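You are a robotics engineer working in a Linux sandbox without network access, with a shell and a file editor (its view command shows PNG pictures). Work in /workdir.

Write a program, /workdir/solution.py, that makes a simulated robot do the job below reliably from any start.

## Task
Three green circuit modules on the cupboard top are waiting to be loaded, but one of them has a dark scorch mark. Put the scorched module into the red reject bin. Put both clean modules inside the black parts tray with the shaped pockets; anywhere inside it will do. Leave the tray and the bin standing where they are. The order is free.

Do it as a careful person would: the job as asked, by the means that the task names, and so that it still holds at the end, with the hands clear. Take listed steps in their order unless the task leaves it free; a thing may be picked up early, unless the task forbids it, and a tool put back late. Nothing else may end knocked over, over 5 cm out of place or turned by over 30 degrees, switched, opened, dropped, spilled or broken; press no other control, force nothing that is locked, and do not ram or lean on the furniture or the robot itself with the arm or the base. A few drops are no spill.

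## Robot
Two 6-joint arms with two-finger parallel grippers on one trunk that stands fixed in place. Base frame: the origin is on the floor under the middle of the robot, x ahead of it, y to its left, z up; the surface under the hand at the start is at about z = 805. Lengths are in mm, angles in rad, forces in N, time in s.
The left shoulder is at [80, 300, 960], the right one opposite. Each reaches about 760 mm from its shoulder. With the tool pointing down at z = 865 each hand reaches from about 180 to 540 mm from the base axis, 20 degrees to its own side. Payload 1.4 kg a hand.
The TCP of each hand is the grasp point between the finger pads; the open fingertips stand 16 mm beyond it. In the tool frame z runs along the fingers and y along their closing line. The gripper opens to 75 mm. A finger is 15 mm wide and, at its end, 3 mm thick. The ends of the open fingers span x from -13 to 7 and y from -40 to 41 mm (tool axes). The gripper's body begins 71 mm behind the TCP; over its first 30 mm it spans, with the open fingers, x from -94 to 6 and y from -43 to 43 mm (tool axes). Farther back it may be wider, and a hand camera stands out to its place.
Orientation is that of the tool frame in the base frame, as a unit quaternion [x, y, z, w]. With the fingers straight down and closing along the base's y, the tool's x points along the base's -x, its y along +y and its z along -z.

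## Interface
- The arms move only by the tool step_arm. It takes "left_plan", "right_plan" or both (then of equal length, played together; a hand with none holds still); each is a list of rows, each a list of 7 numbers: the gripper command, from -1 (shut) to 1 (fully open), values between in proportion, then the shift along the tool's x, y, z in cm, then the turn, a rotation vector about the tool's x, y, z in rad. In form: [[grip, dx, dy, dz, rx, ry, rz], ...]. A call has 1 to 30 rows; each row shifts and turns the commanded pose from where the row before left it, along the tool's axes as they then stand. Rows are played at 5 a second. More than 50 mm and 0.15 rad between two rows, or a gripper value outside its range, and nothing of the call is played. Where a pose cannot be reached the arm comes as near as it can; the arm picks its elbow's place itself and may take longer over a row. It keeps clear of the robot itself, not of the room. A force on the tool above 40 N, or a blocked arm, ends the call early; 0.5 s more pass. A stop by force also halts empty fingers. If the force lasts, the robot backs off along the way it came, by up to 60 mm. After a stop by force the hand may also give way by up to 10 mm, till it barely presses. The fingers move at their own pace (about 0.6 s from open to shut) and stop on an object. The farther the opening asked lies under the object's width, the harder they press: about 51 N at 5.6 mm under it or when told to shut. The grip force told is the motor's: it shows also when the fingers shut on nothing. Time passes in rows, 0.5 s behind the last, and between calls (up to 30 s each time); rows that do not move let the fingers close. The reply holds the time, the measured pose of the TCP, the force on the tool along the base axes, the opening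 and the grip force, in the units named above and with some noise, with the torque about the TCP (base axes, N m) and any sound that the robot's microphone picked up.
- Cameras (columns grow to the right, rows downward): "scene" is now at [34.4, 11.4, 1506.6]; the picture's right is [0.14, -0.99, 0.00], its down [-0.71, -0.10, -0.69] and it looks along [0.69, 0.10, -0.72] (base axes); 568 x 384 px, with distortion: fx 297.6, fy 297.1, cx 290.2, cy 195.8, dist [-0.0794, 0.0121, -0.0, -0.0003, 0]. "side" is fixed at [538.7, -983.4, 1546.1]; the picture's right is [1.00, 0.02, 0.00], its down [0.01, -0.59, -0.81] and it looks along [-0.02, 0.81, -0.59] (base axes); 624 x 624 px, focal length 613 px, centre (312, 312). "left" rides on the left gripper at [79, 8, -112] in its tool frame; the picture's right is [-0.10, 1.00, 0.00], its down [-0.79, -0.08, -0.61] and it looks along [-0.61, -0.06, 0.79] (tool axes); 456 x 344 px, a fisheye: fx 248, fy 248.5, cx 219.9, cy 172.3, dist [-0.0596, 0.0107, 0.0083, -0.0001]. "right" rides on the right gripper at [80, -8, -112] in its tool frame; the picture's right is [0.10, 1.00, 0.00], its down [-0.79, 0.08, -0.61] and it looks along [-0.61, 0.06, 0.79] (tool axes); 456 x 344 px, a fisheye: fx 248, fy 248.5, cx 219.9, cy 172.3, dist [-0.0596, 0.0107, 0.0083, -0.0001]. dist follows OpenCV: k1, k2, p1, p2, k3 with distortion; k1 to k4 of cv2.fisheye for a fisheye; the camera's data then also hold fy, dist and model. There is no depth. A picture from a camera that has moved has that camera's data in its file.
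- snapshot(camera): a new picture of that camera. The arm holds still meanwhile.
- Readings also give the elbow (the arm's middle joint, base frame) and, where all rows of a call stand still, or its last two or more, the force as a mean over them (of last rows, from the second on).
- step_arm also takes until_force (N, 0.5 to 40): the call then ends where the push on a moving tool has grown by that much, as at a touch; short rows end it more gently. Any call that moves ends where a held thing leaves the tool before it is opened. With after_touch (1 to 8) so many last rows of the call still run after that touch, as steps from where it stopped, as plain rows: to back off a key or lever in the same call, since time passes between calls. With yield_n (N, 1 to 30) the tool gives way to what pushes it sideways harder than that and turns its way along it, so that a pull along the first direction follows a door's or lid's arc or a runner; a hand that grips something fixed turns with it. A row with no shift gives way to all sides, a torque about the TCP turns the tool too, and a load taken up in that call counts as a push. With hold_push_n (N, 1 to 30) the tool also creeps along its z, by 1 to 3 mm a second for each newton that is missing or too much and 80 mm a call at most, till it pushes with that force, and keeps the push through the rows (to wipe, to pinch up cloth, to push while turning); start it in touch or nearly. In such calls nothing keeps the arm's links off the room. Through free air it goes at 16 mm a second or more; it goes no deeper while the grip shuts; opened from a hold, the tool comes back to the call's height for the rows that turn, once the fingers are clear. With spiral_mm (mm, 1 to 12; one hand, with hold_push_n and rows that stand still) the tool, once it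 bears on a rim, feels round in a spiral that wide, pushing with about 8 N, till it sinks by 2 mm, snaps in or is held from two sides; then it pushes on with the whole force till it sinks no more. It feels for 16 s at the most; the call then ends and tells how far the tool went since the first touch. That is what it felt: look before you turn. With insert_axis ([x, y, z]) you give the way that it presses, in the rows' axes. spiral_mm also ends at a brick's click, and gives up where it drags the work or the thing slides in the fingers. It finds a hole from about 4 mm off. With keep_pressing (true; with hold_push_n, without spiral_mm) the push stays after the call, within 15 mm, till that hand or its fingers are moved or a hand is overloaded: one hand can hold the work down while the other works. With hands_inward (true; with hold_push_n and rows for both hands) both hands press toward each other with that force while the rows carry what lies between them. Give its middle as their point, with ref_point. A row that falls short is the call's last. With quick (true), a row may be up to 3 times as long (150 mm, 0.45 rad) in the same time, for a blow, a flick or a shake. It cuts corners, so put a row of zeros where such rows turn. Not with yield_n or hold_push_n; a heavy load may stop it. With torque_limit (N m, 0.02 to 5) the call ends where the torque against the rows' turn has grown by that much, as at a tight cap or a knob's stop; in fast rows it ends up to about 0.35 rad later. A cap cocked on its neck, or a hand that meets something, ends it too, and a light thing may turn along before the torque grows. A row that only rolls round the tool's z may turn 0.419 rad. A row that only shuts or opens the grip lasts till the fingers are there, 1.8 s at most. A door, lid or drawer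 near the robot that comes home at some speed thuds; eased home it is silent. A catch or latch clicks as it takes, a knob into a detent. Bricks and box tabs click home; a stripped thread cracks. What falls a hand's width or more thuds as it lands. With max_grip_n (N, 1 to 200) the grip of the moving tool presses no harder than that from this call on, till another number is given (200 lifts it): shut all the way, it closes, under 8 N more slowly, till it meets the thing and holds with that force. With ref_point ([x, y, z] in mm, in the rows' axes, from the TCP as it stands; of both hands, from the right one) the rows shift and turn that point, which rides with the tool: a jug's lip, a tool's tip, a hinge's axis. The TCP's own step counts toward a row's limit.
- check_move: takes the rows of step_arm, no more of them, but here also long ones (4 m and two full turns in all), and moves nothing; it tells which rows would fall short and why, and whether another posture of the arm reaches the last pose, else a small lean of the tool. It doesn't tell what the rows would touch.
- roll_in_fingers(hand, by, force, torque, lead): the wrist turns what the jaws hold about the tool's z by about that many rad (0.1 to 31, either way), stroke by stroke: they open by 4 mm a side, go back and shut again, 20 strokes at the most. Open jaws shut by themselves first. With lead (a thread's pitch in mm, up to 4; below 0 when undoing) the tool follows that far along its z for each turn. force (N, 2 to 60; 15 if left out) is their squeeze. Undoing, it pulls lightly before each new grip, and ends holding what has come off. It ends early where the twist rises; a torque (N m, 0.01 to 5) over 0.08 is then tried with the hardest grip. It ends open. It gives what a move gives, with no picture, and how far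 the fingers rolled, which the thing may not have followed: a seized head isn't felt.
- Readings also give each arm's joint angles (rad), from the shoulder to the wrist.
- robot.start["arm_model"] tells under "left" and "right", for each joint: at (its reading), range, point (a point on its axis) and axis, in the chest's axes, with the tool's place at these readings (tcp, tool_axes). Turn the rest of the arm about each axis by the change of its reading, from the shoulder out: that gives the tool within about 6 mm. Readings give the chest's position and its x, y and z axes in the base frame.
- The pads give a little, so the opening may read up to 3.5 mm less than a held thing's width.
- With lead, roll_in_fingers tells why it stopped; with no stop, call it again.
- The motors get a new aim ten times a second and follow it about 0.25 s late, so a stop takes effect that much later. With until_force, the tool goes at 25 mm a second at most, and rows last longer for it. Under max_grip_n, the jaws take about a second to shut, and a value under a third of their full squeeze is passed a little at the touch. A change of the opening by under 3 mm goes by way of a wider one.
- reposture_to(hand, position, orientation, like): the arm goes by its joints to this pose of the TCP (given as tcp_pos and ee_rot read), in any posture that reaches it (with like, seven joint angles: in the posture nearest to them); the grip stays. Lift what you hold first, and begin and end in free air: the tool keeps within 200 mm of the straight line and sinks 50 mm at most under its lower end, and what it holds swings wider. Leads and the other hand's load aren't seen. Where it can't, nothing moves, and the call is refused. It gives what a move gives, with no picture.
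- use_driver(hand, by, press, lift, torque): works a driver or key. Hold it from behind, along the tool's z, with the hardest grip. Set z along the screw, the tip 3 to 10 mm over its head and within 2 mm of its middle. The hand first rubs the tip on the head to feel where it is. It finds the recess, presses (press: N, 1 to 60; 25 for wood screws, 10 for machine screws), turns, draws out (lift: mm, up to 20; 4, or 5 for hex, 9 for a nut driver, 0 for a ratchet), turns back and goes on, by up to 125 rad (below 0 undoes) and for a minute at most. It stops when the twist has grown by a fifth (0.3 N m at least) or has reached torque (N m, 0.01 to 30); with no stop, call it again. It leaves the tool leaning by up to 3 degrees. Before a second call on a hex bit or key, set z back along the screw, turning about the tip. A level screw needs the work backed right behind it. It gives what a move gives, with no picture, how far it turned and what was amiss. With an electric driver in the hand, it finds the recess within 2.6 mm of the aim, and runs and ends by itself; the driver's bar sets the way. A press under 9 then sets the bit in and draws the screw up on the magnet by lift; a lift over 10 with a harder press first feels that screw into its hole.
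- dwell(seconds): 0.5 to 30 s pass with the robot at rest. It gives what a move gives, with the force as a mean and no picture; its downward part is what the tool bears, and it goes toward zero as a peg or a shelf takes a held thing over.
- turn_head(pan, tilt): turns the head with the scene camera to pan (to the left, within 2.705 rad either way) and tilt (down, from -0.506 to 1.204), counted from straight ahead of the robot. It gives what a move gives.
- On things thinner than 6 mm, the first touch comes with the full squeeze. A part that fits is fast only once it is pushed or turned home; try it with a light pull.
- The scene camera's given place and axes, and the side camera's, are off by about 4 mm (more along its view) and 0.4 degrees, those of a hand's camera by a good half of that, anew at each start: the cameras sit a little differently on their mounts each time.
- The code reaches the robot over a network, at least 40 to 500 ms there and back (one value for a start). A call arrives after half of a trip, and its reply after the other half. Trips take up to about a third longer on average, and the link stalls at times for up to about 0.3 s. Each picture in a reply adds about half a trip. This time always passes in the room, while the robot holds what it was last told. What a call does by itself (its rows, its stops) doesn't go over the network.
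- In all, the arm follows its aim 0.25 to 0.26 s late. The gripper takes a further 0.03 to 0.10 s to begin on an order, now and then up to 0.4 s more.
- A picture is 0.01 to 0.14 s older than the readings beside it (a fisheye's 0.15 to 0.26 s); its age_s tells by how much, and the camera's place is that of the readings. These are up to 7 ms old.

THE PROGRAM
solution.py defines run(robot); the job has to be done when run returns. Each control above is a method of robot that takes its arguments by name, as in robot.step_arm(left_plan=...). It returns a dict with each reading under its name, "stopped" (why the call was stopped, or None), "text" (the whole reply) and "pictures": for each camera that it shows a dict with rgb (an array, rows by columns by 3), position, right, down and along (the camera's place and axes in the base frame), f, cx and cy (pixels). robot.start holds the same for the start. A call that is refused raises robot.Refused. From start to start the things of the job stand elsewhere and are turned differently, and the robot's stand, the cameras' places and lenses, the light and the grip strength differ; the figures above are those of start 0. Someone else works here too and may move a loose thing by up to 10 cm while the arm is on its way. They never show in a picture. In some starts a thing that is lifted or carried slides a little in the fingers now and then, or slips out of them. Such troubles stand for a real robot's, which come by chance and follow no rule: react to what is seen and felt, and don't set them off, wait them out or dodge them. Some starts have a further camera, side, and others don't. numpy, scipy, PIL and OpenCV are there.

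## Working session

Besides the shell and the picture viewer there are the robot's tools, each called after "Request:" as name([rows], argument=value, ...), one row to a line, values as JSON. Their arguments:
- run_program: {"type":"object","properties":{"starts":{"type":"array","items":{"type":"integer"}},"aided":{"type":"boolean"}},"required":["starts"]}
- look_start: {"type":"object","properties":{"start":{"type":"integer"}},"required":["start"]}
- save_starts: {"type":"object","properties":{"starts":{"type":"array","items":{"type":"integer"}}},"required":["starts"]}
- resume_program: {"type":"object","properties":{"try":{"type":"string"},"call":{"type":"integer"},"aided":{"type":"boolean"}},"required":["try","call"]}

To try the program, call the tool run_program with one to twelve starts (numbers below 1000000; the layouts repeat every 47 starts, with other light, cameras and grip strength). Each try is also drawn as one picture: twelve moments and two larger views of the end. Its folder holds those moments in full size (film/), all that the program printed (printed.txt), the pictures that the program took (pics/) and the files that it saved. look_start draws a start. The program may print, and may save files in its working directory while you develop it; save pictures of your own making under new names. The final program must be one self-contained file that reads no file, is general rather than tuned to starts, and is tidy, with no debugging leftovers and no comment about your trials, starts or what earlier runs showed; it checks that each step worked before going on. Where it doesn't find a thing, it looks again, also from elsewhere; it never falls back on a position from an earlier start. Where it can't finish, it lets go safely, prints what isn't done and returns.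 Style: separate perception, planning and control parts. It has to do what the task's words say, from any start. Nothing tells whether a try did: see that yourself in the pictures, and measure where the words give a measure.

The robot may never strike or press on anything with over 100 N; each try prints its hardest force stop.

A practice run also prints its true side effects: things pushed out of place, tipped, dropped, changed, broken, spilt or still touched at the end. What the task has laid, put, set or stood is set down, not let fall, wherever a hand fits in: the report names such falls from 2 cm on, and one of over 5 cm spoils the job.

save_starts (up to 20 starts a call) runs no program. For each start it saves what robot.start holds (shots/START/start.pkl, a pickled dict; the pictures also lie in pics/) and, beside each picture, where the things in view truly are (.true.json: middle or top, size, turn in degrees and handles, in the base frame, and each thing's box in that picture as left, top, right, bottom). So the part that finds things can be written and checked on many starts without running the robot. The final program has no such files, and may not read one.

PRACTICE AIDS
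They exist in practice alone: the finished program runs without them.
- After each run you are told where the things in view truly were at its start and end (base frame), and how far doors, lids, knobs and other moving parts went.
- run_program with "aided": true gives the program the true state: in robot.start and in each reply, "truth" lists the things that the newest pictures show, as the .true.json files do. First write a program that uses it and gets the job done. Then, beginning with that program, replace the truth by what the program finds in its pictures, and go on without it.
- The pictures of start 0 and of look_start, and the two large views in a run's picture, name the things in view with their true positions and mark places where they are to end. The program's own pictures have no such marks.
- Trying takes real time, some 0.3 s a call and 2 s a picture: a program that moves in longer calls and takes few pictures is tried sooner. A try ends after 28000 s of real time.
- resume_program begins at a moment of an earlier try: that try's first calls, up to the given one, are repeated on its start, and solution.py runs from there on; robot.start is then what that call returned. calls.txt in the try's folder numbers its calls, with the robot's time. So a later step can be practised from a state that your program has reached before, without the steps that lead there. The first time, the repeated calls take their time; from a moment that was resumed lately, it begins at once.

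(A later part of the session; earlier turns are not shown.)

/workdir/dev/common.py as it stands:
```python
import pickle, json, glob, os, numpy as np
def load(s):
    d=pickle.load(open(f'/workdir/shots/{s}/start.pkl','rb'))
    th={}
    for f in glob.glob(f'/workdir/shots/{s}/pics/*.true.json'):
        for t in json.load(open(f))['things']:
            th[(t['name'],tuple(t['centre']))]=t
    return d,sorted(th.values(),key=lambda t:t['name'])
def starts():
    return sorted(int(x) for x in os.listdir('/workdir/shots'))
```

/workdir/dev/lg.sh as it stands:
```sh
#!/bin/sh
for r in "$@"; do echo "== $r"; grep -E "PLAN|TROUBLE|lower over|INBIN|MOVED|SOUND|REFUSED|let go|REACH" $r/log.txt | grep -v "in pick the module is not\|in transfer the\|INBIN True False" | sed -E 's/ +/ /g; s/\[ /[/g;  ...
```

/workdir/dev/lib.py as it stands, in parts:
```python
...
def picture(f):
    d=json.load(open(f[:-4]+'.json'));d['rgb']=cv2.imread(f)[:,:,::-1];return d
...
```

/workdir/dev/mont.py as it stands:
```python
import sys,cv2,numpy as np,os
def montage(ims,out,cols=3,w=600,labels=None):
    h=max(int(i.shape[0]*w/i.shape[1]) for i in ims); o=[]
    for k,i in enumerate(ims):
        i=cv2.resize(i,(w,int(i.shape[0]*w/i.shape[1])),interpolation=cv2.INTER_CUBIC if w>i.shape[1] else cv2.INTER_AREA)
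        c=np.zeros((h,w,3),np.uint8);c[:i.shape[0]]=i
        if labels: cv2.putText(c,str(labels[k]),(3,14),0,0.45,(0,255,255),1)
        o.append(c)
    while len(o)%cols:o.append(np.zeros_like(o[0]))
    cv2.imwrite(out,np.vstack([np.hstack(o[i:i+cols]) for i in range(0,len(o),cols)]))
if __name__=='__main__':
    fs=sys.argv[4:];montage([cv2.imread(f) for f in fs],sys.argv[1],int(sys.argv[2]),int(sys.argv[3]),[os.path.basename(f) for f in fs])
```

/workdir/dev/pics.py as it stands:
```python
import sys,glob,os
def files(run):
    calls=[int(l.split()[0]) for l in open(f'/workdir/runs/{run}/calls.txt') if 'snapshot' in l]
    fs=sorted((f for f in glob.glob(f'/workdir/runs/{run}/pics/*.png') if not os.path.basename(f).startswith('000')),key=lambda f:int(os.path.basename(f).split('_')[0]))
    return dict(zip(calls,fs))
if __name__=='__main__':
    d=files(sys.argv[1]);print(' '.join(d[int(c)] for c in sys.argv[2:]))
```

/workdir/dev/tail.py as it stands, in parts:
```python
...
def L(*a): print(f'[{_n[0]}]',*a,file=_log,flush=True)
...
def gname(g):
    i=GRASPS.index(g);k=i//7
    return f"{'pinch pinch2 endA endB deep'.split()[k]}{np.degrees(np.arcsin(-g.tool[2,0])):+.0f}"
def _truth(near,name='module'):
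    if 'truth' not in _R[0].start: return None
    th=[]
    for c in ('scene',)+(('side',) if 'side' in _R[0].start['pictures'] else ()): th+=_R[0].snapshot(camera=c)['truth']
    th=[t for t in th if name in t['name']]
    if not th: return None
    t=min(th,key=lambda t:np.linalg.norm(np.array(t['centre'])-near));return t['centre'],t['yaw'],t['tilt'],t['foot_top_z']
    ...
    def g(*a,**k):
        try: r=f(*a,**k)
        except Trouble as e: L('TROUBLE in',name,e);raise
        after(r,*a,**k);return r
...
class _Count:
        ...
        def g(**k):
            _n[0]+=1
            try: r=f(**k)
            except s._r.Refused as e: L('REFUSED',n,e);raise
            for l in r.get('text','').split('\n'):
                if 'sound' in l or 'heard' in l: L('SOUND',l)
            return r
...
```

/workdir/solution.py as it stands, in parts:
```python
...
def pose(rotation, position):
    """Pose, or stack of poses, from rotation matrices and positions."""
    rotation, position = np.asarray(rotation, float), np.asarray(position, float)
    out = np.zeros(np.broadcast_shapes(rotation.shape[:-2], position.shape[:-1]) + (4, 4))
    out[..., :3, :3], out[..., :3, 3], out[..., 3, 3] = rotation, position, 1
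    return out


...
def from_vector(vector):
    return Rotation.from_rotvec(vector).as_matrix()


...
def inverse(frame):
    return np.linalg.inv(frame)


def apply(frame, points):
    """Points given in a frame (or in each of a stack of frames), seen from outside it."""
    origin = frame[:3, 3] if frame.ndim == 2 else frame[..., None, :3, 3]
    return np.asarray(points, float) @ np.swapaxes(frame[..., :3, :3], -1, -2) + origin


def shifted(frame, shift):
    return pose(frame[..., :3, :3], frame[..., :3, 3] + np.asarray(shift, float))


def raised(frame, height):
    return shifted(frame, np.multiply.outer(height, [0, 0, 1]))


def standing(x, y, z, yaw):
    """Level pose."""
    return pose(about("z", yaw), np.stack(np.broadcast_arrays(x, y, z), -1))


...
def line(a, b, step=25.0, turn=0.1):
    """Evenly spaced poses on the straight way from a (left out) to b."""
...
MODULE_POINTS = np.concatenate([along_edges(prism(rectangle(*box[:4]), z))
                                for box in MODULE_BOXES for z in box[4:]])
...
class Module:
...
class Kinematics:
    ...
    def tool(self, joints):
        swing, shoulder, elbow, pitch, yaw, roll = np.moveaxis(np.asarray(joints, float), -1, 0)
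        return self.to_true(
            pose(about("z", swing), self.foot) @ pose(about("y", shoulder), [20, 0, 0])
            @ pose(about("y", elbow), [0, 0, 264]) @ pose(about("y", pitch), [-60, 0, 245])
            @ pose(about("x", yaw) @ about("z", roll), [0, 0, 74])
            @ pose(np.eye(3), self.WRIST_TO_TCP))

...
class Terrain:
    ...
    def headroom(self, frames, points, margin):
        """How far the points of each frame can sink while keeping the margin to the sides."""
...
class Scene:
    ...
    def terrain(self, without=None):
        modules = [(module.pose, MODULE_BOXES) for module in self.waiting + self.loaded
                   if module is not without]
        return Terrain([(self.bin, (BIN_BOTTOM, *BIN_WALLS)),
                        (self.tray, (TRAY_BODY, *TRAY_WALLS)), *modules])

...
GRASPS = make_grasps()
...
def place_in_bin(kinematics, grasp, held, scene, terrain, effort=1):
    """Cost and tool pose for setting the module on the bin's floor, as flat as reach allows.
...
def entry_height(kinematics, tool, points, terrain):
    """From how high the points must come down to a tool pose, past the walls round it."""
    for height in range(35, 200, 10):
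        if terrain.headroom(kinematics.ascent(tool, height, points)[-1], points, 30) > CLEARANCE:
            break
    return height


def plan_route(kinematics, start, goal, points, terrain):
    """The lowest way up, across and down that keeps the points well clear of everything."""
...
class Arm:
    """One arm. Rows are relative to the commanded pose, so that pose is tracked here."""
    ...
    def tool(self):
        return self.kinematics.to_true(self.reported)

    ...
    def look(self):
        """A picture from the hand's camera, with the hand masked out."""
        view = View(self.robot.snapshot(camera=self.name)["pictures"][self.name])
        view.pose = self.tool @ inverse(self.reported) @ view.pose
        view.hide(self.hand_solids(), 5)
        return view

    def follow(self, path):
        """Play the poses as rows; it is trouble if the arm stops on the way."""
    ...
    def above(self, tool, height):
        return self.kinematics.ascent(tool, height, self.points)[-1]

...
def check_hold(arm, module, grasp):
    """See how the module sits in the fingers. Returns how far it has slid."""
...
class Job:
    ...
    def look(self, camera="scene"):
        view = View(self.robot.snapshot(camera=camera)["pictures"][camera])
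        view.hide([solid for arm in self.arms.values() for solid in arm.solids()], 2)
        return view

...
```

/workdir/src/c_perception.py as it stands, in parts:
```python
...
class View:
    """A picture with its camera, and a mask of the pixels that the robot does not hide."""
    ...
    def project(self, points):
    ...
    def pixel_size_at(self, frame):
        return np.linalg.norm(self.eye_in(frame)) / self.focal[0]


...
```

```bash
cd /workdir; dev/lg.sh runs/016_start{13,14,15,20} ; dev/lg.sh runs/016_start21 | head -30
```

```text
== runs/016_start13
[8] left c [365 85 805 -81] $10 pinch+24 None
[29] lower over -1.0182395503388761 pred [547 537 886] yaw 79 tilt 3 low 868 true ([532, 522, 886], 80, 1, [870, 903])
[36] right S [415 -92 805 -162] $25 endA+12 None
[61] lower over -0.7242683175295497 pred [728 -153 860] yaw -81 tilt 52 low 807 true ([710, -153, 855], -79, 35, [809, 900])
[66] INBIN True True
[70] left c [617 117 805 -59] $46 endA+42 None
[86] TROUBLE in follow the left arm stopped: stopped in row 1 (left hand): the held thing left the tool; the commanded pose is now the measured one
[90] let go
[94] left c [625 123 805 -60] $66 endA+42 None
[120] lower over -1.52853769161959 pred [620 398 884 ] yaw -94 tilt 1 low 868 true ([610, 391, 887], -94, 1, [871, 903])
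[127] none
== runs/016_start14
[8] left c [388 106 805 86 ] $6 pinch2+12 None
[28] lower over -5.711091671084887 pred [543 319 881] yaw 138 tilt 1 low 866 true ([540, 314, 886], 137, 2, [868, 903])
[35] right S [425 -122 805 -80] $58 pinch+0 [433 -75 805 -22]
[45] TROUBLE in check_hold not in the fingers as it should be
[46] TROUBLE in follow the right arm stopped: stopped in row 1 (right hand): the held thing left the tool; the commanded pose is now the measured one
[46] TROUBLE in let_go the right arm stopped: stopped in row 1 (right hand): the held thing left the tool; the commanded pose is now the measured one
[50] let go
[54] right S [419 -122 805 -80] $60 pinch2+0 [423 -71 805 107]
[76] lower over -1.70544366745969 pred [429 -67 818] yaw 108 tilt 3 low 801 true ([427, -60, 820], 109, 0, [805, 835])
[83] left S [423 -62 805 107] $33 endA-12 None
[115] lower over 6.9427103756517 pred [750 -30 886] yaw -76 tilt 89 low 817 true ([745, -38, 879], -100, 87, [809, 949])
[122] INBIN True True
[126] left c [561 52 805 20] $14 pinch+24 None
[147] lower over 0.019846505918621915 pred [603 457 885] yaw 49 tilt 0 low 870 true ([600, 451, 887], 50, 1, [871, 902])
[154] none
== runs/016_start15
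[8] left c [371 -121 805 -110] $19 endA+24 None
[24] TROUBLE in follow the left arm stopped: stopped in row 14 (left hand): the held thing left the tool; the commanded pose is now the measured one
[28] let go
[34] INBIN False True
[47] INBIN False True
[49] INBIN False True
[53] INBIN False True
[55] INBIN False True
[57] right S [391 -292 805 53] $8 pinch+12 None
[87] lower over -4.088324039730878 pred [533 -475 824] yaw -88 tilt 7 low 802 true ([535, -463, 827], -88, 3, [809, 844])
[92] INBIN True True
[98] INBIN True True
[111] INBIN False True
[113] INBIN False True
[117] INBIN False True
[119] INBIN True True
[121] right c [572 -164 805 57] $31 endB+42 None
[135] TROUBLE in follow the right arm stopped: stopped in row 8 (right hand): the held thing left the tool; the commanded pose is now the measured one
[139] let go
[145] INBIN True True
[158] INBIN False True
[160] INBIN False True
[164] INBIN False True
[166] INBIN True True
[168] left c [554 -161 805 58] $27 endB+42 None
[191] lower over -8.89724988934745 pred [537 228 877] yaw 138 tilt 1 low 861 true ([530, 218, 888], 137, 2, [871, 905])
[200] INBIN True True
[213] INBIN False True
[215] INBIN False True
[219] INBIN False True
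[221] INBIN True True
[223] none
== runs/016_start20
[8] left c [451 -205 805 125] $27 pinch2+42 None
[11] TROUBLE in pick out of reach for this grasp
[14] let go
[19] right c [451 -205 805 125] $34 endB+0 [455 -60 805 64]
[40] lower over 1.273938541077655 pred [457 -58 821] yaw 65 tilt 1 low 806 true ([465, -69, 824], 66, 5, [803, 844])
[47] right S [459 -398 805 156] $21 endA+0 None
[76] lower over -16.782392097648085 pred [627 -436 841] yaw -67 tilt 45 low 791 true ([610, -450, 845], -66, 20, [809, 882])
[81] INBIN True True
[85] left c [464 -68 805 66] $13 pinch+0 None
[108] lower over -4.115905928450502 pred [516 239 882] yaw 92 tilt 1 low 867 true ([519, 238, 887], 92, 1, [871, 903])
[115] right c [615 -222 805 38] $48 pinch+24 [540 -147 805 -20]
[117] TROUBLE in sight not where it was seen
[120] let go
[124] right c [615 -222 805 38] $51 pinch+34 [540 -147 805 -20]
[146] lower over -3.1465241448451025 pred [548 -144 817 ] yaw -21 tilt 2 low 799 true ([560, -154, 827], -19, 6, [805, 848])
[153] left c [555 -153 805 -19] $28 pinch+42 None
[156] TROUBLE in pick out of reach for this grasp
[159] let go
[163] right c [555 -153 805 -19] $46 pinch+42 None
[184] lower over 0.5391842349154103 pred [562 -152 820] yaw -20 tilt 2 low 803 true ([567, -159, 820], -19, 0, [805, 835])
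[187] let go
[191] right c [560 -162 805 -17] $53 pinch+34 [470 -146 805 -35]
[212] lower over -3.140677194106047 pred [473 -145 816] yaw -35 tilt 1 low 801 true ([481, -148, 821], -33, 1, [805, 837])
[219] left c [478 -146 805 -33] $25 pinch+34 None
[241] lower over -1.9554655376857681 pred [652 275 884] yaw 2 tilt 2 low 868 true ([655, 274, 888], 3, 2, [871, 905])
[248] none
== runs/016_start21
[8] left c [408 3 805 13 ] $4 pinch+0 None
[35] lower over -2.636152777631196 pred [438 373 883] yaw 114 tilt 0 low 869 true ([441, 373, 886], 115, 0, [871, 902])
[42] right S [429 -143 805 177] $22 endA+0 None
[53] TROUBLE in follow the right arm stopped: stopped in row 18 (right hand): the held thing left the tool; the commanded pose is now the measured one
[57] let go
[63] INBIN False True
[77] INBIN False True
[80] INBIN False True
[84] INBIN False True
[86] INBIN False True
[88] Slide left c [653 -3 805 -92] $12 [-146 58 -0 ]
[102] INBIN False True
[116] INBIN False True
[119] INBIN False True
[123] INBIN False True
[125] INBIN False True
[127] Slide left c [655 -3 805 -92] $12 [-166 52 -0 ]
[143] INBIN False True
[157] INBIN False True
[160] INBIN False True
[164] INBIN False True
[166] INBIN False True
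[168] Slide left c [656 -3 805 -92] $12 [-151 61 -0 ]
[183] INBIN False True
[196] INBIN False True
[198] INBIN False True
[202] INBIN False True
[204] INBIN False True
[206] Slide left c [657 -3 805 -92] $12 [-162 62 -0 ]
```

```bash
cd /workdir && cat > dev/rg.sh <<'E'
#!/bin/sh
awk -v a=$2 -v b=$3 '{n=substr($1,2)+0} n>=a&&n<=b' /workdir/runs/$1/log.txt | sed -E 's/ +/ /g; s/\[ /[/g' | cut -c1-130
E
chmod +x dev/rg.sh; dev/rg.sh 016_start21 46 55; echo; dev/rg.sh 016_start15 19 26; echo; dev/rg.sh 016_start15 130 137; echo; dev/rg.sh 016_start13 80 87; cat runs/016_start21/printed.txt
```

```text
[46] align m0.84 s0.85 [-0.4 -0.8 0.9 -0.2 0.7 -0.2]
[46] sight shift [-3.1 -2. 1.8] skew [1.4 -3.8 1.7]
[47] move 3 [443.3 -189. 841.3] lag [1.9 -1. 5.8] F [0.5, 0.3, 1.4] w 74.9
[48] move 1 [442.9 -188.5 839.5] lag [1.9 -1.1 5.9] F [0.4, 0.2, 1.5] w 74.9
[48] settle err [0. -0.3 0.5] ang 0.6 lead [-1.9 0.9 -5.4] res 28
[49] align m0.84 s0.81 [0.1 -2.8 1.1 -1.2 0.6 0.2]
[49] sight shift [-2.9 -4.2 1.5] skew [2. -5.1 1.8]
[50] move 2 [443.3 -190.5 839. ] lag [2.1 -0.9 5.7] F [0.1, -0.2, 2.0] w 45.5
[51] move 3 [438.6 -191. 866.2] lag [-2.6 -1.4 -9.1] F [0.4, -0.2, -3.5] w 45.5
[52] fingers m0.85 [3.4 -0.3 -1.4 0.2 -1.6 -0.5]
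[52] hold slid 3.5060753991397036 w 45.5
[53] TROUBLE in follow the right arm stopped: stopped in row 18 (right hand): the held thing left the tool; the commanded pose is 
[53] TROUBLE in transfer the right arm stopped: stopped in row 18 (right hand): the held thing left the tool; the commanded pose i
[54] move 2 [576.8 -193.6 1054. ] lag [0. 0. -0.2] F [2.7, 0.8, 1.1] w 0.0
[55] move 2 [576. -194.1 1053.9] lag [-0.8 -0.5 -0.3] F [-0.7, 0.0, -0.2] w 74.9

[19] move 1 [414.4 -120.9 842. ] lag [0.6 2.9 -6.1] F [-2.9, 6.3, -2.3] w 75.0
[20] move 1 [414.4 -121. 842.2] lag [0.9 2.6 -4.3] F [0.5, 0.2, -0.6] w 75.0
[20] settle err [0.3 -0.4 2.2] ang 1.0 lead [-0.6 -2.9 6.5] res 16
[21] move 2 [413.9 -121.1 843.5] lag [0.4 2.5 -3. ] F [-0.5, 0.5, 0.2] w 45.3
[22] move 3 [413.7 -120.7 888.1] lag [0.2 2.9 -0.4] F [-7.6, 10.8, -3.2] w 45.3
[23] fingers m0.85 [1.3 -1.3 2.2 0.4 -4.5 -0.1]
[23] hold slid 10.37152825482656 w 45.3
[24] TROUBLE in follow the left arm stopped: stopped in row 14 (left hand): the held thing left the tool; the commanded pose is no
[24] TROUBLE in transfer the left arm stopped: stopped in row 14 (left hand): the held thing left the tool; the commanded pose is 
[25] move 2 [503.6 2.8 975.4] lag [-0.7 -1.1 0.1] F [2.8, -1.8, 2.3] w 0.0
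[26] move 2 [502. 3.3 969.4] lag [-2.3 -0.6 -5.9] F [4.7, -4.2, 1.0] w 74.8

[130] move 1 [521. -150.8 837.1] lag [2.7 0.1 3.2] F [0.7, -1.0, 0.3] w 75.1
[131] move 1 [519.9 -150.1 837. ] lag [2.5 0.1 1.7] F [0.6, -0.5, 0.0] w 75.1
[131] settle err [0. -0.2 -1.9] ang 1.7 lead [-2.5 -0.3 -3.6] res 71
[132] move 2 [519.6 -150.5 836.8] lag [2.2 -0.3 1.5] F [-1.0, -1.6, 1.4] w 45.1
[133] move 3 [512.9 -153.4 864.4] lag [-4.5 -3.2 -12.9] F [-0.5, -1.6, -3.9] w 45.1
[134] fingers m0.79 [0. -0. -3.8 0. 0.9 -0. ]
[134] hold slid 4.1640443243998035 w 45.1
[135] TROUBLE in follow the right arm stopped: stopped in row 8 (right hand): the held thing left the tool; the commanded pose is 
[135] TROUBLE in transfer the right arm stopped: stopped in row 8 (right hand): the held thing left the tool; the commanded pose i
[136] move 2 [521.1 -139.4 954.1] lag [0. -0.3 -0.1] F [0.8, 0.3, 1.0] w 0.0
[137] move 2 [520.7 -140.8 953.2] lag [-0.4 -1.7 -1. ] F [0.5, 1.7, -1.0] w 74.9

[80] move 1 [642.3 148.7 843.5] lag [-0.7 -2.4 -3.2] F [2.2, -0.7, -1.0] w 75.0
[81] move 1 [640.6 151.9 837.2] lag [-1. -0.1 -5.8] F [12.3, -6.1, -0.3] w 75.0
[82] move 1 [639.7 149.8 836.9] lag [-1.8 -0.7 -7.4] F [5.0, -2.4, -1.7] w 75.0
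[82] settle err [-0.8 -0.1 -2. ] ang 0.6 lead [1. 0.5 5.4] res 20
[83] move 2 [638.2 150.5 836.2] lag [-3.3 0. -8.1] F [5.4, -2.7, -0.2] w 45.3
[84] move 3 [639. 150.3 877.3] lag [-2.5 -0.2 -9. ] F [-4.7, 2.9, -2.5] w 46.4
[85] fingers m0.80 [16.5 -2.4 32.9 0.5 -2.6 0.3]
[85] hold slid 37.303275959297004 w 46.4
[86] TROUBLE in follow the left arm stopped: stopped in row 1 (left hand): the held thing left the tool; the commanded pose is now
[86] TROUBLE in transfer the left arm stopped: stopped in row 1 (left hand): the held thing left the tool; the commanded pose is n
[87] move 2 [640.3 150.6 880.6] lag [-0.1 -0. -0. ] F [0.9, -0.5, 0.5] w 0.0
Looking again: the right arm stopped: stopped in row 18 (right hand): the held thing left the tool; the commanded pose is now the measured one.
Not done: the scorched module is not seen in the reject bin; 1 of the 2 clean modules seen in the tray.
```

View /workdir/runs/016_start21/film.png

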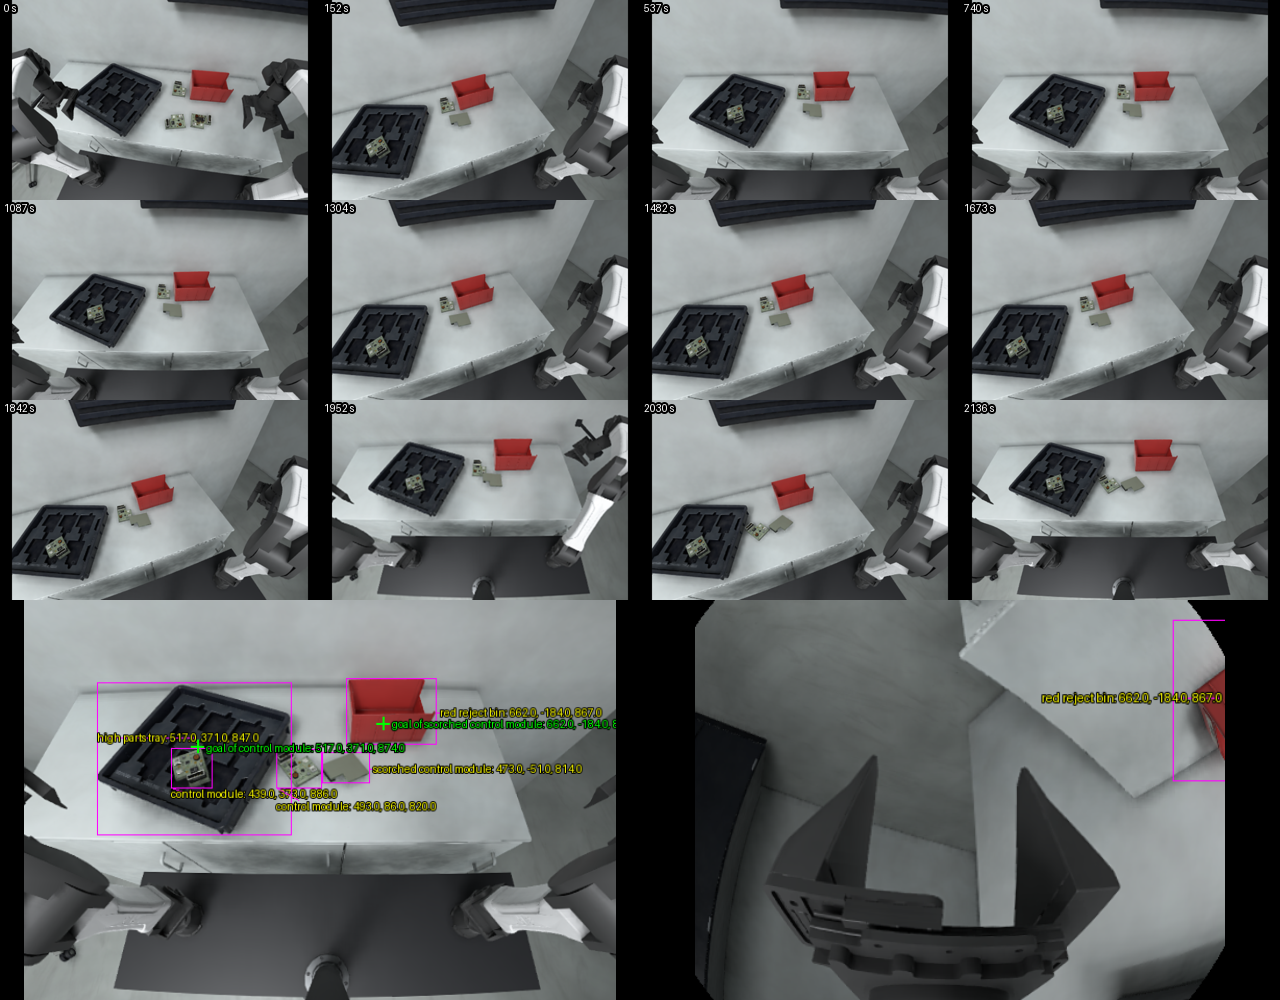

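```bash
cd /workdir && grep -A3 "^\[42\] SURVEY" runs/016_start21/log.txt; dev/rg.sh 016_start21 88 97; grep "PLAN" runs/016_start21/log.txt | tail -9 | cut -c1-110; cat > dev/x8.py <<'E'
def run(robot):
    _R[0]=robot=_Count(robot);arm=Arm(robot,'right');k=arm.kinematics
    k.shift=np.array([-2.9,-4.2,1.5]);k.skew=pose(from_vector(np.radians([2,-5.1,1.8])),[0,0,0])
    arm.command=shifted(arm.reported,[2.6,1.4,9.1]);g=[g for g in GRASPS if gname(g)=='endA+0'][0];arm.opening=0
    arm.held=pose(from_vector(np.radians([.2,-1.6,-.5])),[3.4,-.3,-1.4])@inverse(g.tool)
    sc=Scene(standing(655,-185,805,np.radians(3)),standing(513,370,805,np.radians(69)),[],[],None);ter=sc.terrain()
    c,T=place_in_bin(k,g,arm.held,sc,ter,3);h=entry_height(k,T,arm.points,ter)
    route=plan_route(k,arm.aim,arm.above(T,h),arm.points,ter);L(len(route))
    for i in range(0,len(route),2):
        arm.follow(route[i:i+2]);P=arm.tool@arm.held;c=apply(P,[0,0,15]);L(i+2,'room',ter.headroom(P,MODULE_POINTS,10),c,_truth(c));check_hold(arm,Module(P,1,1,0,True),g)
E
cat src/*.py dev/tail.py dev/x8.py > solution.py
```

```text
[42] SURVEY bin [ 658.8 -186.6  805.     2.3] tray [515.4 366.9 805.   68.7]
[42]    wait [653.8  -3.3 805.  -92.1] m0.87 s1.00 sh0.97 t0
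[42]    wait [ 429.1 -143.   805.   177.2] m0.86 s1.00 sh0.31 t0
[42]    load [438.4 374.1 865.6 114.5] m0.85 s1.00 sh0.91 t1
[88] SURVEY bin [660.5 -186.2 805. 1.5] tray [515.4 367. 805. 68.7]
[88] wait [653.8 -3.3 805. -92.1] m0.87 s1.00 sh0.97 t0
[88] load [438.5 374.1 865.6 114.5] m0.85 s1.00 sh0.91 t1
[88] PLAN Slide left c [653.8 -3.3 805. -92.1] $12 [-146.8 58.7 -0. ]
[90] move 32 [644.4 5.1 882.3] lag [-0.5 0.3 -1.2] F [5.0, -2.8, 1.0] w 0.3
[91] align m0.81 s0.99 [0.2 -0.8 5.7 0.3 0.5 1.4]
[91] align m0.81 s0.99 [0.7 -15.8 5.7 0.3 0.5 1.4]
[91] sight shift [0.4 3.6 -8. ] skew [-0.9 1.4 -0.8]
[92] move 4 [647. 5.6 847.7] lag [1.8 1.1 7.6] F [9.6, -3.7, 0.5] w 0.3
[93] move 1 [645. 5.1 840.1] lag [1.5 1.2 6.4] F [-5.5, 3.6, 1.2] w 0.3
[93] settle err [0.1 0.4 0.7] ang 0.3 lead [-1.4 -0.9 -5.7] res 28
[94] move 5 [651.6 1. 830.2] lag [8.1 -2.9 21.5] F [4.2, -1.6, 3.2] w 0.3
[95] move 23 [491. 64.9 818.3] lag [12.8 -5.1 9.6] F [6.9, -3.5, -1.1] w 0.3
[96] move 5 [477.7 70.7 870.1] lag [-0.5 0.7 -8.6] F [-0.8, 0.8, -2.5] w 0.3
[97] move 26 [200.2 517.8 1056.8] lag [2.3 -0. -4.1] F [1.3, -1.8, -2.8] w 0.3
[168] PLAN Slide left c [656.   -3.8 805.  -92.4] $12 [-151.7   61.4   -0. ]
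[206] PLAN Slide left c [657.1  -3.6 805.  -92.4] $12 [-162.6   62.4   -0. ]
[247] PLAN Slide left c [657.1  -2.9 805.  -92.8] $12 [-147.6   42.2   -0. ]
[286] PLAN Slide left c [659.8  -3.2 805.  -92.8] $13 [-161.4   59.4   -0. ]
[325] PLAN Slide left c [661.1  -3.1 805.  -92.8] $13 [-147.9   61.3   -0. ]
[364] PLAN Slide left c [663.5  -3.7 805.  -92.7] $13 [-159.2   55.3   -0. ]
[402] PLAN Slide left c [664.8  -3.9 805.  -93.3] $14 [-163.7   55.7   -0. ]
[442] PLAN Slide left c [595.3  22.8 805.  -92.4] $6 [-120.5   47.    -0. ]
[482] PLAN none
```

Request:
resume_program(try="016_start21", call=52, aided=true)

```text
start 21: the program crashed; ended at 102 s after 18 calls; force stops 0; side effects: mod was dropped, not set down; scorched control module was let fall 13 cm into its place; picture: runs/017_start21/film.png
truly, at the start (base frame, mm): scorched control module middle [433.0, -142.0, 820.0], turned 177.0 degrees; red reject bin middle [660.0, -184.0, 867.0], turned 3.0 degrees; control module middle [412.0, 5.0, 820.0], turned 13.0 degrees; high parts tray middle [517.0, 371.0, 847.0], turned 69.0 degrees; control module middle [658.0, -2.0, 820.0], turned -92.0 degrees
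truly, at the end (base frame, mm): scorched control module middle [472.0, -225.0, 814.0], turned -73.0 degrees; red reject bin middle [662.0, -184.0, 867.0], turned 2.0 degrees; control module middle [439.0, 373.0, 886.0], turned 115.0 degrees; high parts tray middle [517.0, 371.0, 847.0], turned 69.0 degrees; control module middle [658.0, -2.0, 820.0], turned -92.0 degrees
Traceback (most recent call last):
  File "solution.py", line 1566, in run
    arm.follow(route[i:i+2]);P=arm.tool@arm.held;c=apply(P,[0,0,15]);L(i+2,'room',ter.headroom(P,MODULE_POINTS,10),c,_truth(c));check_hold(arm,Module(P,1,1,0,True),g)
                                                                                                                                ~~~~~~~~~~^^^^^^^^^^^^^^^^^^^^^^^^^^^^
  File "solution.py", line 1504, in g
    try: r=f(*a,**k)
           ~^^^^^^^^
  File "solution.py", line 1254, in check_hold
    raise Trouble("the module is not in the fingers as it should be")
<run_path>.Trouble: the module is not in the fingers as it should be
```

```bash
cd /workdir; dev/rg.sh 017_start21 0 30; ls runs/017_start21/pics | grep right.png; python3 dev/mont.py view/a.png 4 456 $(python3 dev/pics.py 016_start21 52) runs/017_start21/pics/*right.png
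```

```text
[0] 29
[1] move 2 [438.4 -190.9 891.2] lag [-2.8 -1.1 -9.2] F [-0.5, 0.8, -2.9] w 45.6
[2] 2 room 46.61115654830701 [423.3 -143.5 871.5] ([428.0, -143.0, 872.0], 177.0, 2, [855.0, 888.0])
[3] fingers m0.85 [0.3 0.5 -0.3 0.1 -0.1 -0.1]
[3] hold slid 0.5086316962703101 w 45.6
[4] move 2 [439.4 -191.3 915.4] lag [-1.8 -1.5 -10. ] F [3.5, 1.0, -2.5] w 45.6
[5] 4 room 70.86464732330933 [424.8 -143.7 896. ] ([429.0, -143.0, 896.0], 177.0, 2, [879.0, 913.0])
[6] fingers m0.86 [0.3 0.2 0. 0.1 -0.2 -0.1]
[6] hold slid 0.40261753291557767 w 45.6
[7] move 2 [463.2 -188.7 939.5] lag [-2.9 -2. -3.5] F [2.0, 1.0, -0.9] w 45.6
[8] 6 room 89.42438839424472 [443.6 -143.9 917.4] ([447.0, -143.0, 917.0], -173.0, 5, [898.0, 937.0])
[9] fingers m0.87 [0.4 -0.3 0.1 0.1 0. 0. ]
[9] hold slid 0.42714154940810545 w 45.6
[10] move 2 [486.2 -187.7 961.8] lag [-3.6 -2.5 -0. ] F [0.8, 0.5, 0.2] w 45.6
[11] 8 room 100.5562171840611 [462. -146.8 935.9] ([465.0, -146.0, 936.0], -163.0, 13, [909.0, 963.0])
[12] fingers m0.87 [-0.2 0.6 0.3 -0. 0.2 0.1]
[12] hold slid 0.7987644305375241 w 45.6
[13] move 2 [507.5 -187.7 981.7] lag [-4.9 -2.4 -0. ] F [-6.9, -0.5, -3.8] w 45.6
[14] 10 room 108.12791261389941 [480.9 -152.2 951.1] ([482.0, -151.0, 951.0], -152.0, 19, [916.0, 985.0])
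[15] fingers m0.86 [-0.5 -0.2 0.2 0. 0.5 0. ]
[15] hold slid 0.7960219940933122 w 45.6
[16] move 2 [526.1 -188.9 1002.9] lag [-7.9 -2.1 -0.1] F [-6.1, -1.4, -2.8] w 46.5
[17] 12 room 116.68083224576048 [498.4 -160.1 967.2] ([484.0, -216.0, 828.0], -76.0, 166, [797.0, 860.0])
[18] fingers m0.08 [-0.2 2.5 -7.1 -0.1 -3.8 0.4]
[18] TROUBLE in check_hold the module is not in the fingers as it should be
064_right.png
068_right.png
071_right.png
074_right.png
077_right.png
080_right.png
083_right.png
```

View /workdir/view/a.png

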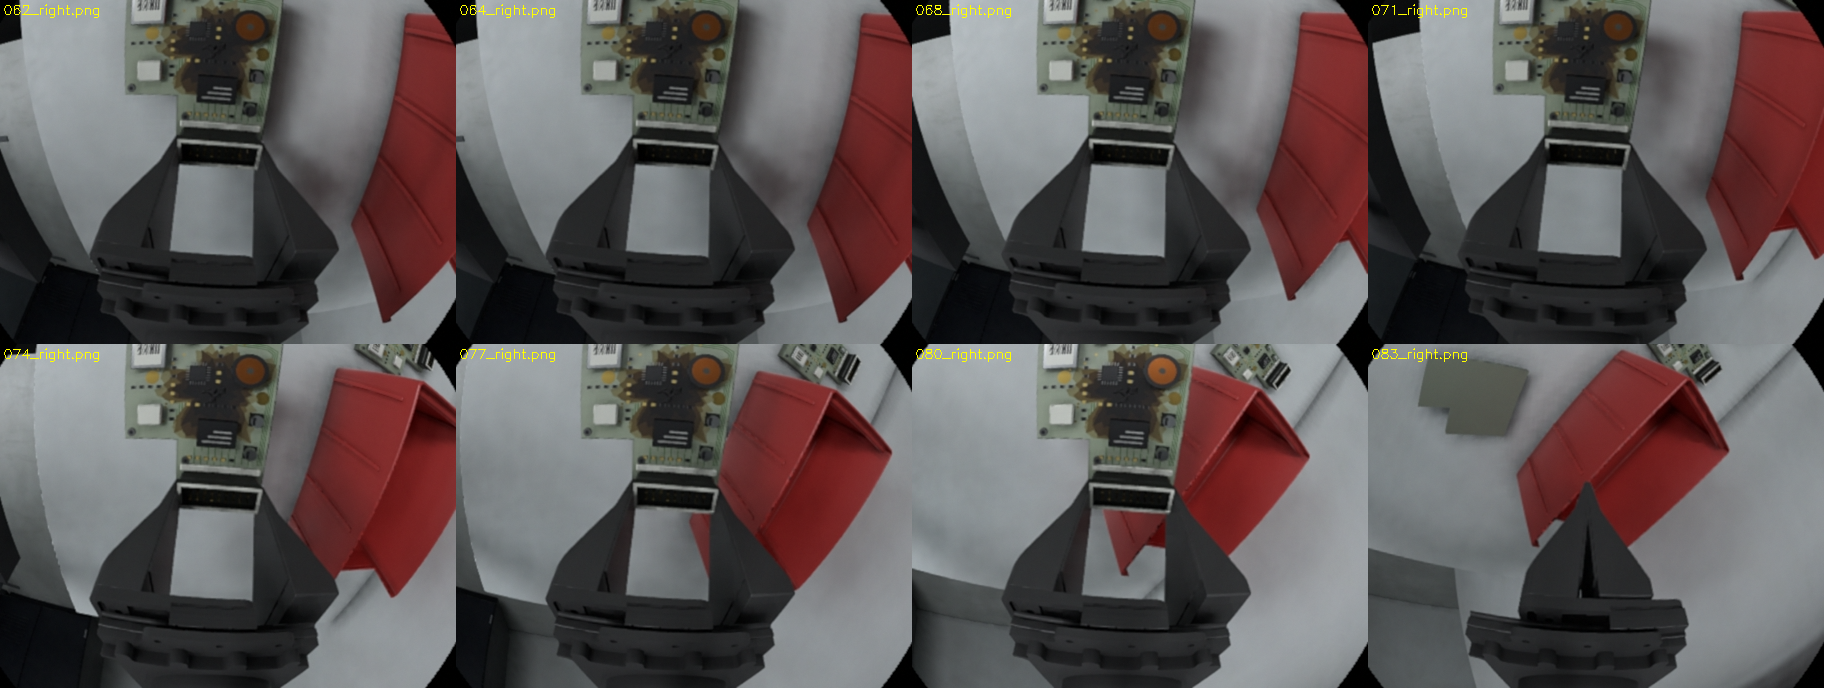

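```bash
cd /workdir && cat > dev/x9.py <<'E'
def run(robot):
    _R[0]=robot=_Count(robot);arm=Arm(robot,'left');arm.opening=0
    arm.command=shifted(arm.reported,[-1.5,-1.2,-6.4]);c=np.array([654,-3,820]);L(arm.tool[:3,:3].round(2).tolist())
    home=arm.aim
    for press in (25,45,70):
        arm.follow(line(arm.aim,raised(home,-press),6))
        arm.follow(line(arm.aim,shifted(arm.aim,[-37,15,0]),8));L(press,_truth(c));arm.look()
        arm.follow(line(arm.aim,raised(arm.aim,press+25),10))
        home=shifted(home,np.array(_truth(c)[0])-c-[4,1,0]);c=np.array(_truth(c)[0])-[4,1,0];arm.follow(line(arm.aim,raised(home,20)))
E
cat src/*.py dev/tail.py dev/x9.py > solution.py; dev/rg.sh 016_start21 43 45; for s in 7 10 12; do grep -A14 "PLAN Slide" runs/016_start$s/log.txt | grep -E "PLAN|move (5|2[0-9]) " | head -3| sed -E 's/ +/ /g'; done
```

```text
[43] move 20 [440.8 -188.5 902.2] lag [-2.1 -0.3 3.2] F [-7.7, -1.9, -2.3] w 74.9
[44] align m0.86 s0.82 [-3. -7.5 0.2 -3.7 0.6 1.8]
[44] align m0.86 s0.82 [-0.3 -1.4 0.2 -3.7 0.6 1.8]
[44] sight shift [-3.6 -1.4 2.8] skew [0.6 -3.7 1.8]
[45] move 4 [445.5 -188.6 868.8] lag [2.6 -0.4 5.9] F [-0.2, 0.8, 1.5] w 74.9
[81] PLAN Slide left c [ 638.5 24.1 805. -150. ] $9 [-126.7 34.3 -0. ]
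[90] move 5 [488.2 82. 867.5] lag [-2. 5.4 -7. ] F [-0.8, 0.6, -2.3] w 0.0
[84] PLAN Slide left c [ 691.8 -4.2 805. -164.7] $14 [-171.7 54.2 -0. ]
[88] move 5 [684.1 7.8 835.4] lag [-2.4 -0.9 3.4] F [-0.5, 0.1, 1.6] w 0.2
[92] move 5 [692.3 6.2 826.7] lag [ 6.1 -3.5 21.8] F [-4.9, 0.9, 3.8] w 0.2
```

Request:
resume_program(try="016_start21", call=93, aided=true)

```text
start 21: the program ran to its end; ended at 319 s after 24 calls; force stops 0; side effects: mod was dropped, not set down; scorched control module was let fall 13 cm into its place; picture: runs/018_start21/film.png
truly, at the start (base frame, mm): scorched control module middle [433.0, -142.0, 820.0], turned 177.0 degrees; red reject bin middle [660.0, -184.0, 867.0], turned 3.0 degrees; control module middle [412.0, 5.0, 820.0], turned 13.0 degrees; high parts tray middle [517.0, 371.0, 847.0], turned 69.0 degrees; control module middle [658.0, -2.0, 820.0], turned -92.0 degrees
truly, at the end (base frame, mm): scorched control module middle [467.0, -60.0, 814.0], turned 179.0 degrees; red reject bin middle [662.0, -184.0, 867.0], turned 2.0 degrees; control module middle [439.0, 373.0, 886.0], turned 115.0 degrees; high parts tray middle [517.0, 371.0, 847.0], turned 69.0 degrees; control module middle [656.0, 0.0, 820.0], turned -93.0 degrees
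```

```bash
cd /workdir && dev/rg.sh 018_start21 0 30; dev/rg.sh 016_start12 92 93; dev/rg.sh 015_start8 107 109; python3 dev/mont.py view/a.png 3 600 runs/018_start21/pics/*left.png
```

```text
[0] [[-0.73, -0.03, 0.68], [-0.3, 0.91, -0.29], [-0.61, -0.42, -0.67]]
[1] move 5 [651.3 -2.5 838.1] lag [8.2 -3. 21.1] F [4.2, -1.8, 4.0] w 0.0
[2] move 5 [622. 8.5 837.8] lag [15.9 -7. 20.8] F [7.5, -3.2, 0.5] w 0.0
[3] 25 ([660.0, -2.0, 820.0], -92.0, 0, [805.0, 835.0])
[5] move 6 [604.1 17.2 853.9] lag [-2. 1.7 -13.1] F [1.6, 0.0, -2.4] w 0.0
[8] move 2 [645.2 -0.6 868.7] lag [1.1 -1.1 6.7] F [-13.4, 6.3, -0.1] w 0.0
[9] move 11 [660.7 -7.8 836.7] lag [16.6 -8.3 39.7] F [-2.5, 1.1, 4.7] w 0.0
[10] move 5 [631.6 4.1 836.7] lag [24.5 -11.4 39.7] F [7.1, -3.7, 2.5] w 0.0
[11] 45 ([657.0, -1.0, 820.0], -92.0, 0, [805.0, 835.0])
[13] move 7 [605.5 17.1 853.5] lag [-1.6 1.6 -13.5] F [0.8, 0.2, -2.0] w 0.0
[16] move 2 [642.5 1.5 867.7] lag [1.4 -1. 5.7] F [-14.1, 5.5, 0.1] w 0.0
[17] move 16 [660.4 -7.9 834.9] lag [19.3 -10.4 62.9] F [-5.8, 4.3, 10.7] w 0.0
[18] move 5 [641.7 -1. 834.4] lag [37.6 -18.5 62.4] F [6.0, -2.3, 4.7] w 0.0
[19] 70 ([657.0, 0.0, 820.0], -93.0, 0, [805.0, 835.0])
[21] move 10 [603. 19.4 853.1] lag [-1.1 1.9 -13.9] F [-0.4, -0.3, -1.7] w 0.0
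[24] move 2 [643.4 2.4 867.7] lag [2.3 -0.1 5.7] F [-2.1, 1.7, -0.6] w 0.0
[92] move 5 [692.3 6.2 826.7] lag [6.1 -3.5 21.8] F [-4.9, 0.9, 3.8] w 0.2
[93] move 25 [512.3 63.2 824.2] lag [16.8 -6.7 19.3] F [3.8, -0.8, 0.4] w 0.2
[107] move 6 [722.5 -37.5 830. ] lag [6.5 4.6 26.1] F [-4.8, -1.2, 3.7] w 0.0
[108] move 25 [549. -113.1 829.4] lag [17.7 5.8 25.5] F [5.1, 3.2, 0.6] w 0.0
[109] move 5 [528.4 -119.4 866.1] lag [-2.9 -0.5 -7.8] F [3.3, 1.0, -3.4] w 0.0
```

View /workdir/view/a.png

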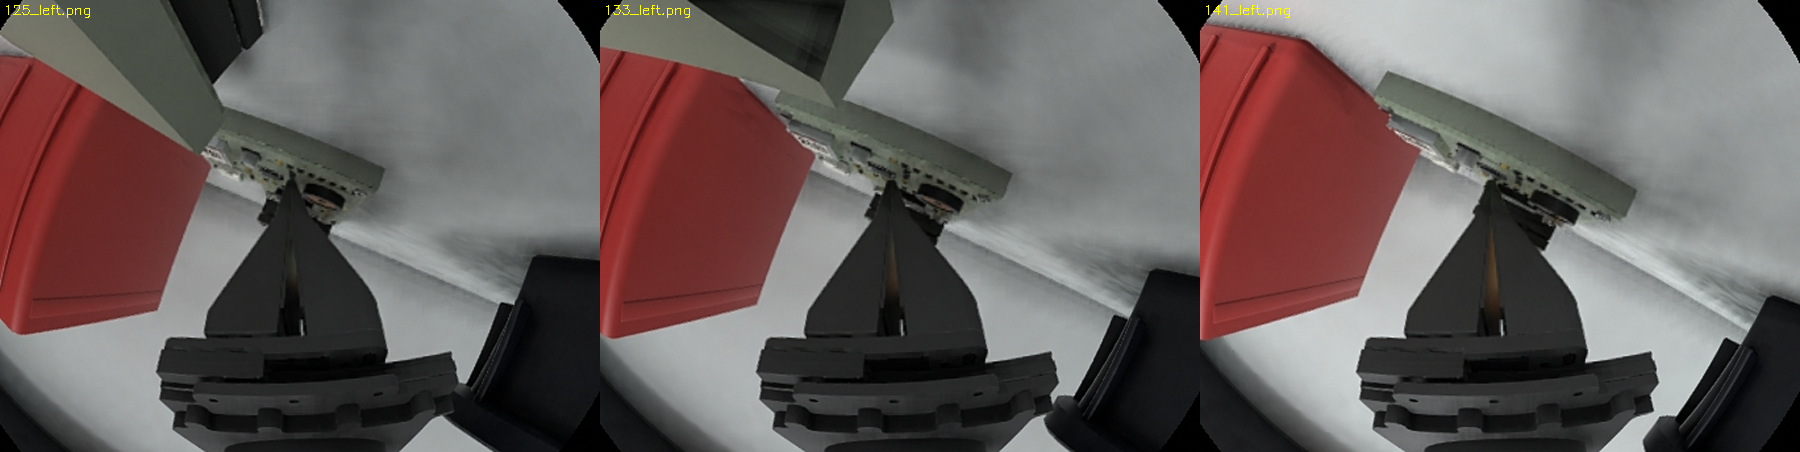

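```bash
cd /workdir && tail -2 runs/018_start21/calls.txt; cat > dev/x9.py <<'E'
def run(robot):
    _R[0]=robot=_Count(robot);arm=Arm(robot,'left');arm.opening=0
    arm.command=shifted(arm.reported,[-2.3,0,-5.7]);c=np.array([654,-3,820])
    arm.follow(line(arm.aim,raised(arm.aim,-50),6))
    for _ in range(4): arm.follow(line(arm.aim,shifted(arm.aim,[-19,9,0]),8));L(_truth(c))
E
cat src/*.py dev/tail.py dev/x9.py > solution.py
```

```text
116 317.9 s snapshot
117 319.3 s step_arm
```

Request:
resume_program(try="018_start21", call=117, aided=true)

```text
start 21: the program ran to its end; ended at 330 s after 9 calls; force stops 0; side effects: mod was dropped, not set down; scorched control module was let fall 13 cm into its place; picture: runs/019_start21/film.png
truly, at the start (base frame, mm): scorched control module middle [433.0, -142.0, 820.0], turned 177.0 degrees; red reject bin middle [660.0, -184.0, 867.0], turned 3.0 degrees; control module middle [412.0, 5.0, 820.0], turned 13.0 degrees; high parts tray middle [517.0, 371.0, 847.0], turned 69.0 degrees; control module middle [658.0, -2.0, 820.0], turned -92.0 degrees
truly, at the end (base frame, mm): scorched control module middle [467.0, -60.0, 814.0], turned 179.0 degrees; red reject bin middle [662.0, -184.0, 867.0], turned 2.0 degrees; control module middle [439.0, 373.0, 886.0], turned 115.0 degrees; high parts tray middle [517.0, 371.0, 847.0], turned 69.0 degrees; control module middle [659.0, -1.0, 820.0], turned -93.0 degrees
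```

```bash
cd /workdir && dev/rg.sh 019_start21 0 30; python3 - <<'E'
import sys;sys.path.insert(0,'dev')
from lib import *
from pics import files
ims=[]
for r,cs,p in (('016_start15',(32,41,43,49,53,55),(422,-211,820)),('016_start21',(61,63,77,84),(480,-100,820))):
    F=files(r)
    for c in cs:
        if c not in F: continue
        v=View(picture(F[c]));u=v.project(np.array(p,float));h=int(110/v.pixel_size_at(standing(*p,0)))
        ims.append(cv2.resize(cv2.getRectSubPix(v.rgb[:,:,::-1].copy(),(2*h,2*h),tuple(u)),(360,360),interpolation=cv2.INTER_CUBIC));print(r,c,F[c][-10:],end='; ')
ims+=[ims[0]*0]*(10-len(ims))
cv2.imwrite('view/a.png',np.vstack([np.hstack(ims[:5]),np.hstack(ims[5:])]))
E
```

```text
[1] move 9 [650.8 -1.6 837.6] lag [9.7 -4.2 25.6] F [0.2, -0.3, 4.8] w 0.0
[2] move 3 [638.7 3.4 837.7] lag [16.6 -8.2 25.7] F [7.9, -3.7, 0.9] w 0.0
[3] ([659.0, -1.0, 820.0], -93.0, 0, [805.0, 835.0])
[4] move 3 [621.1 11.9 837. ] lag [18. -8.7 25. ] F [5.8, -2.0, 1.9] w 0.0
[5] ([659.0, -1.0, 820.0], -93.0, 0, [805.0, 835.0])
[6] move 3 [602.3 20.7 836.8] lag [18.2 -8.9 24.8] F [5.3, -3.0, 2.3] w 0.0
[7] ([659.0, -1.0, 820.0], -93.0, 0, [805.0, 835.0])
[8] move 3 [580.5 30.9 826.8] lag [15.4 -7.7 14.8] F [5.2, -3.4, -1.0] w 0.0
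[9] ([659.0, -1.0, 820.0], -93.0, 0, [805.0, 835.0])
016_start15 32 _scene.png; 016_start15 49 5_left.png; 016_start15 53 _right.png; 016_start15 55 _right.png; 016_start21 61 _scene.png; 016_start21 63 _right.png; 016_start21 77 7_left.png; 016_start21 84 _right.png; [ WARN:0@0.926] global loadsave.cpp:1063 imwrite_ Unsupported depth image for selected encoder is fallbacked to CV_8U.
```

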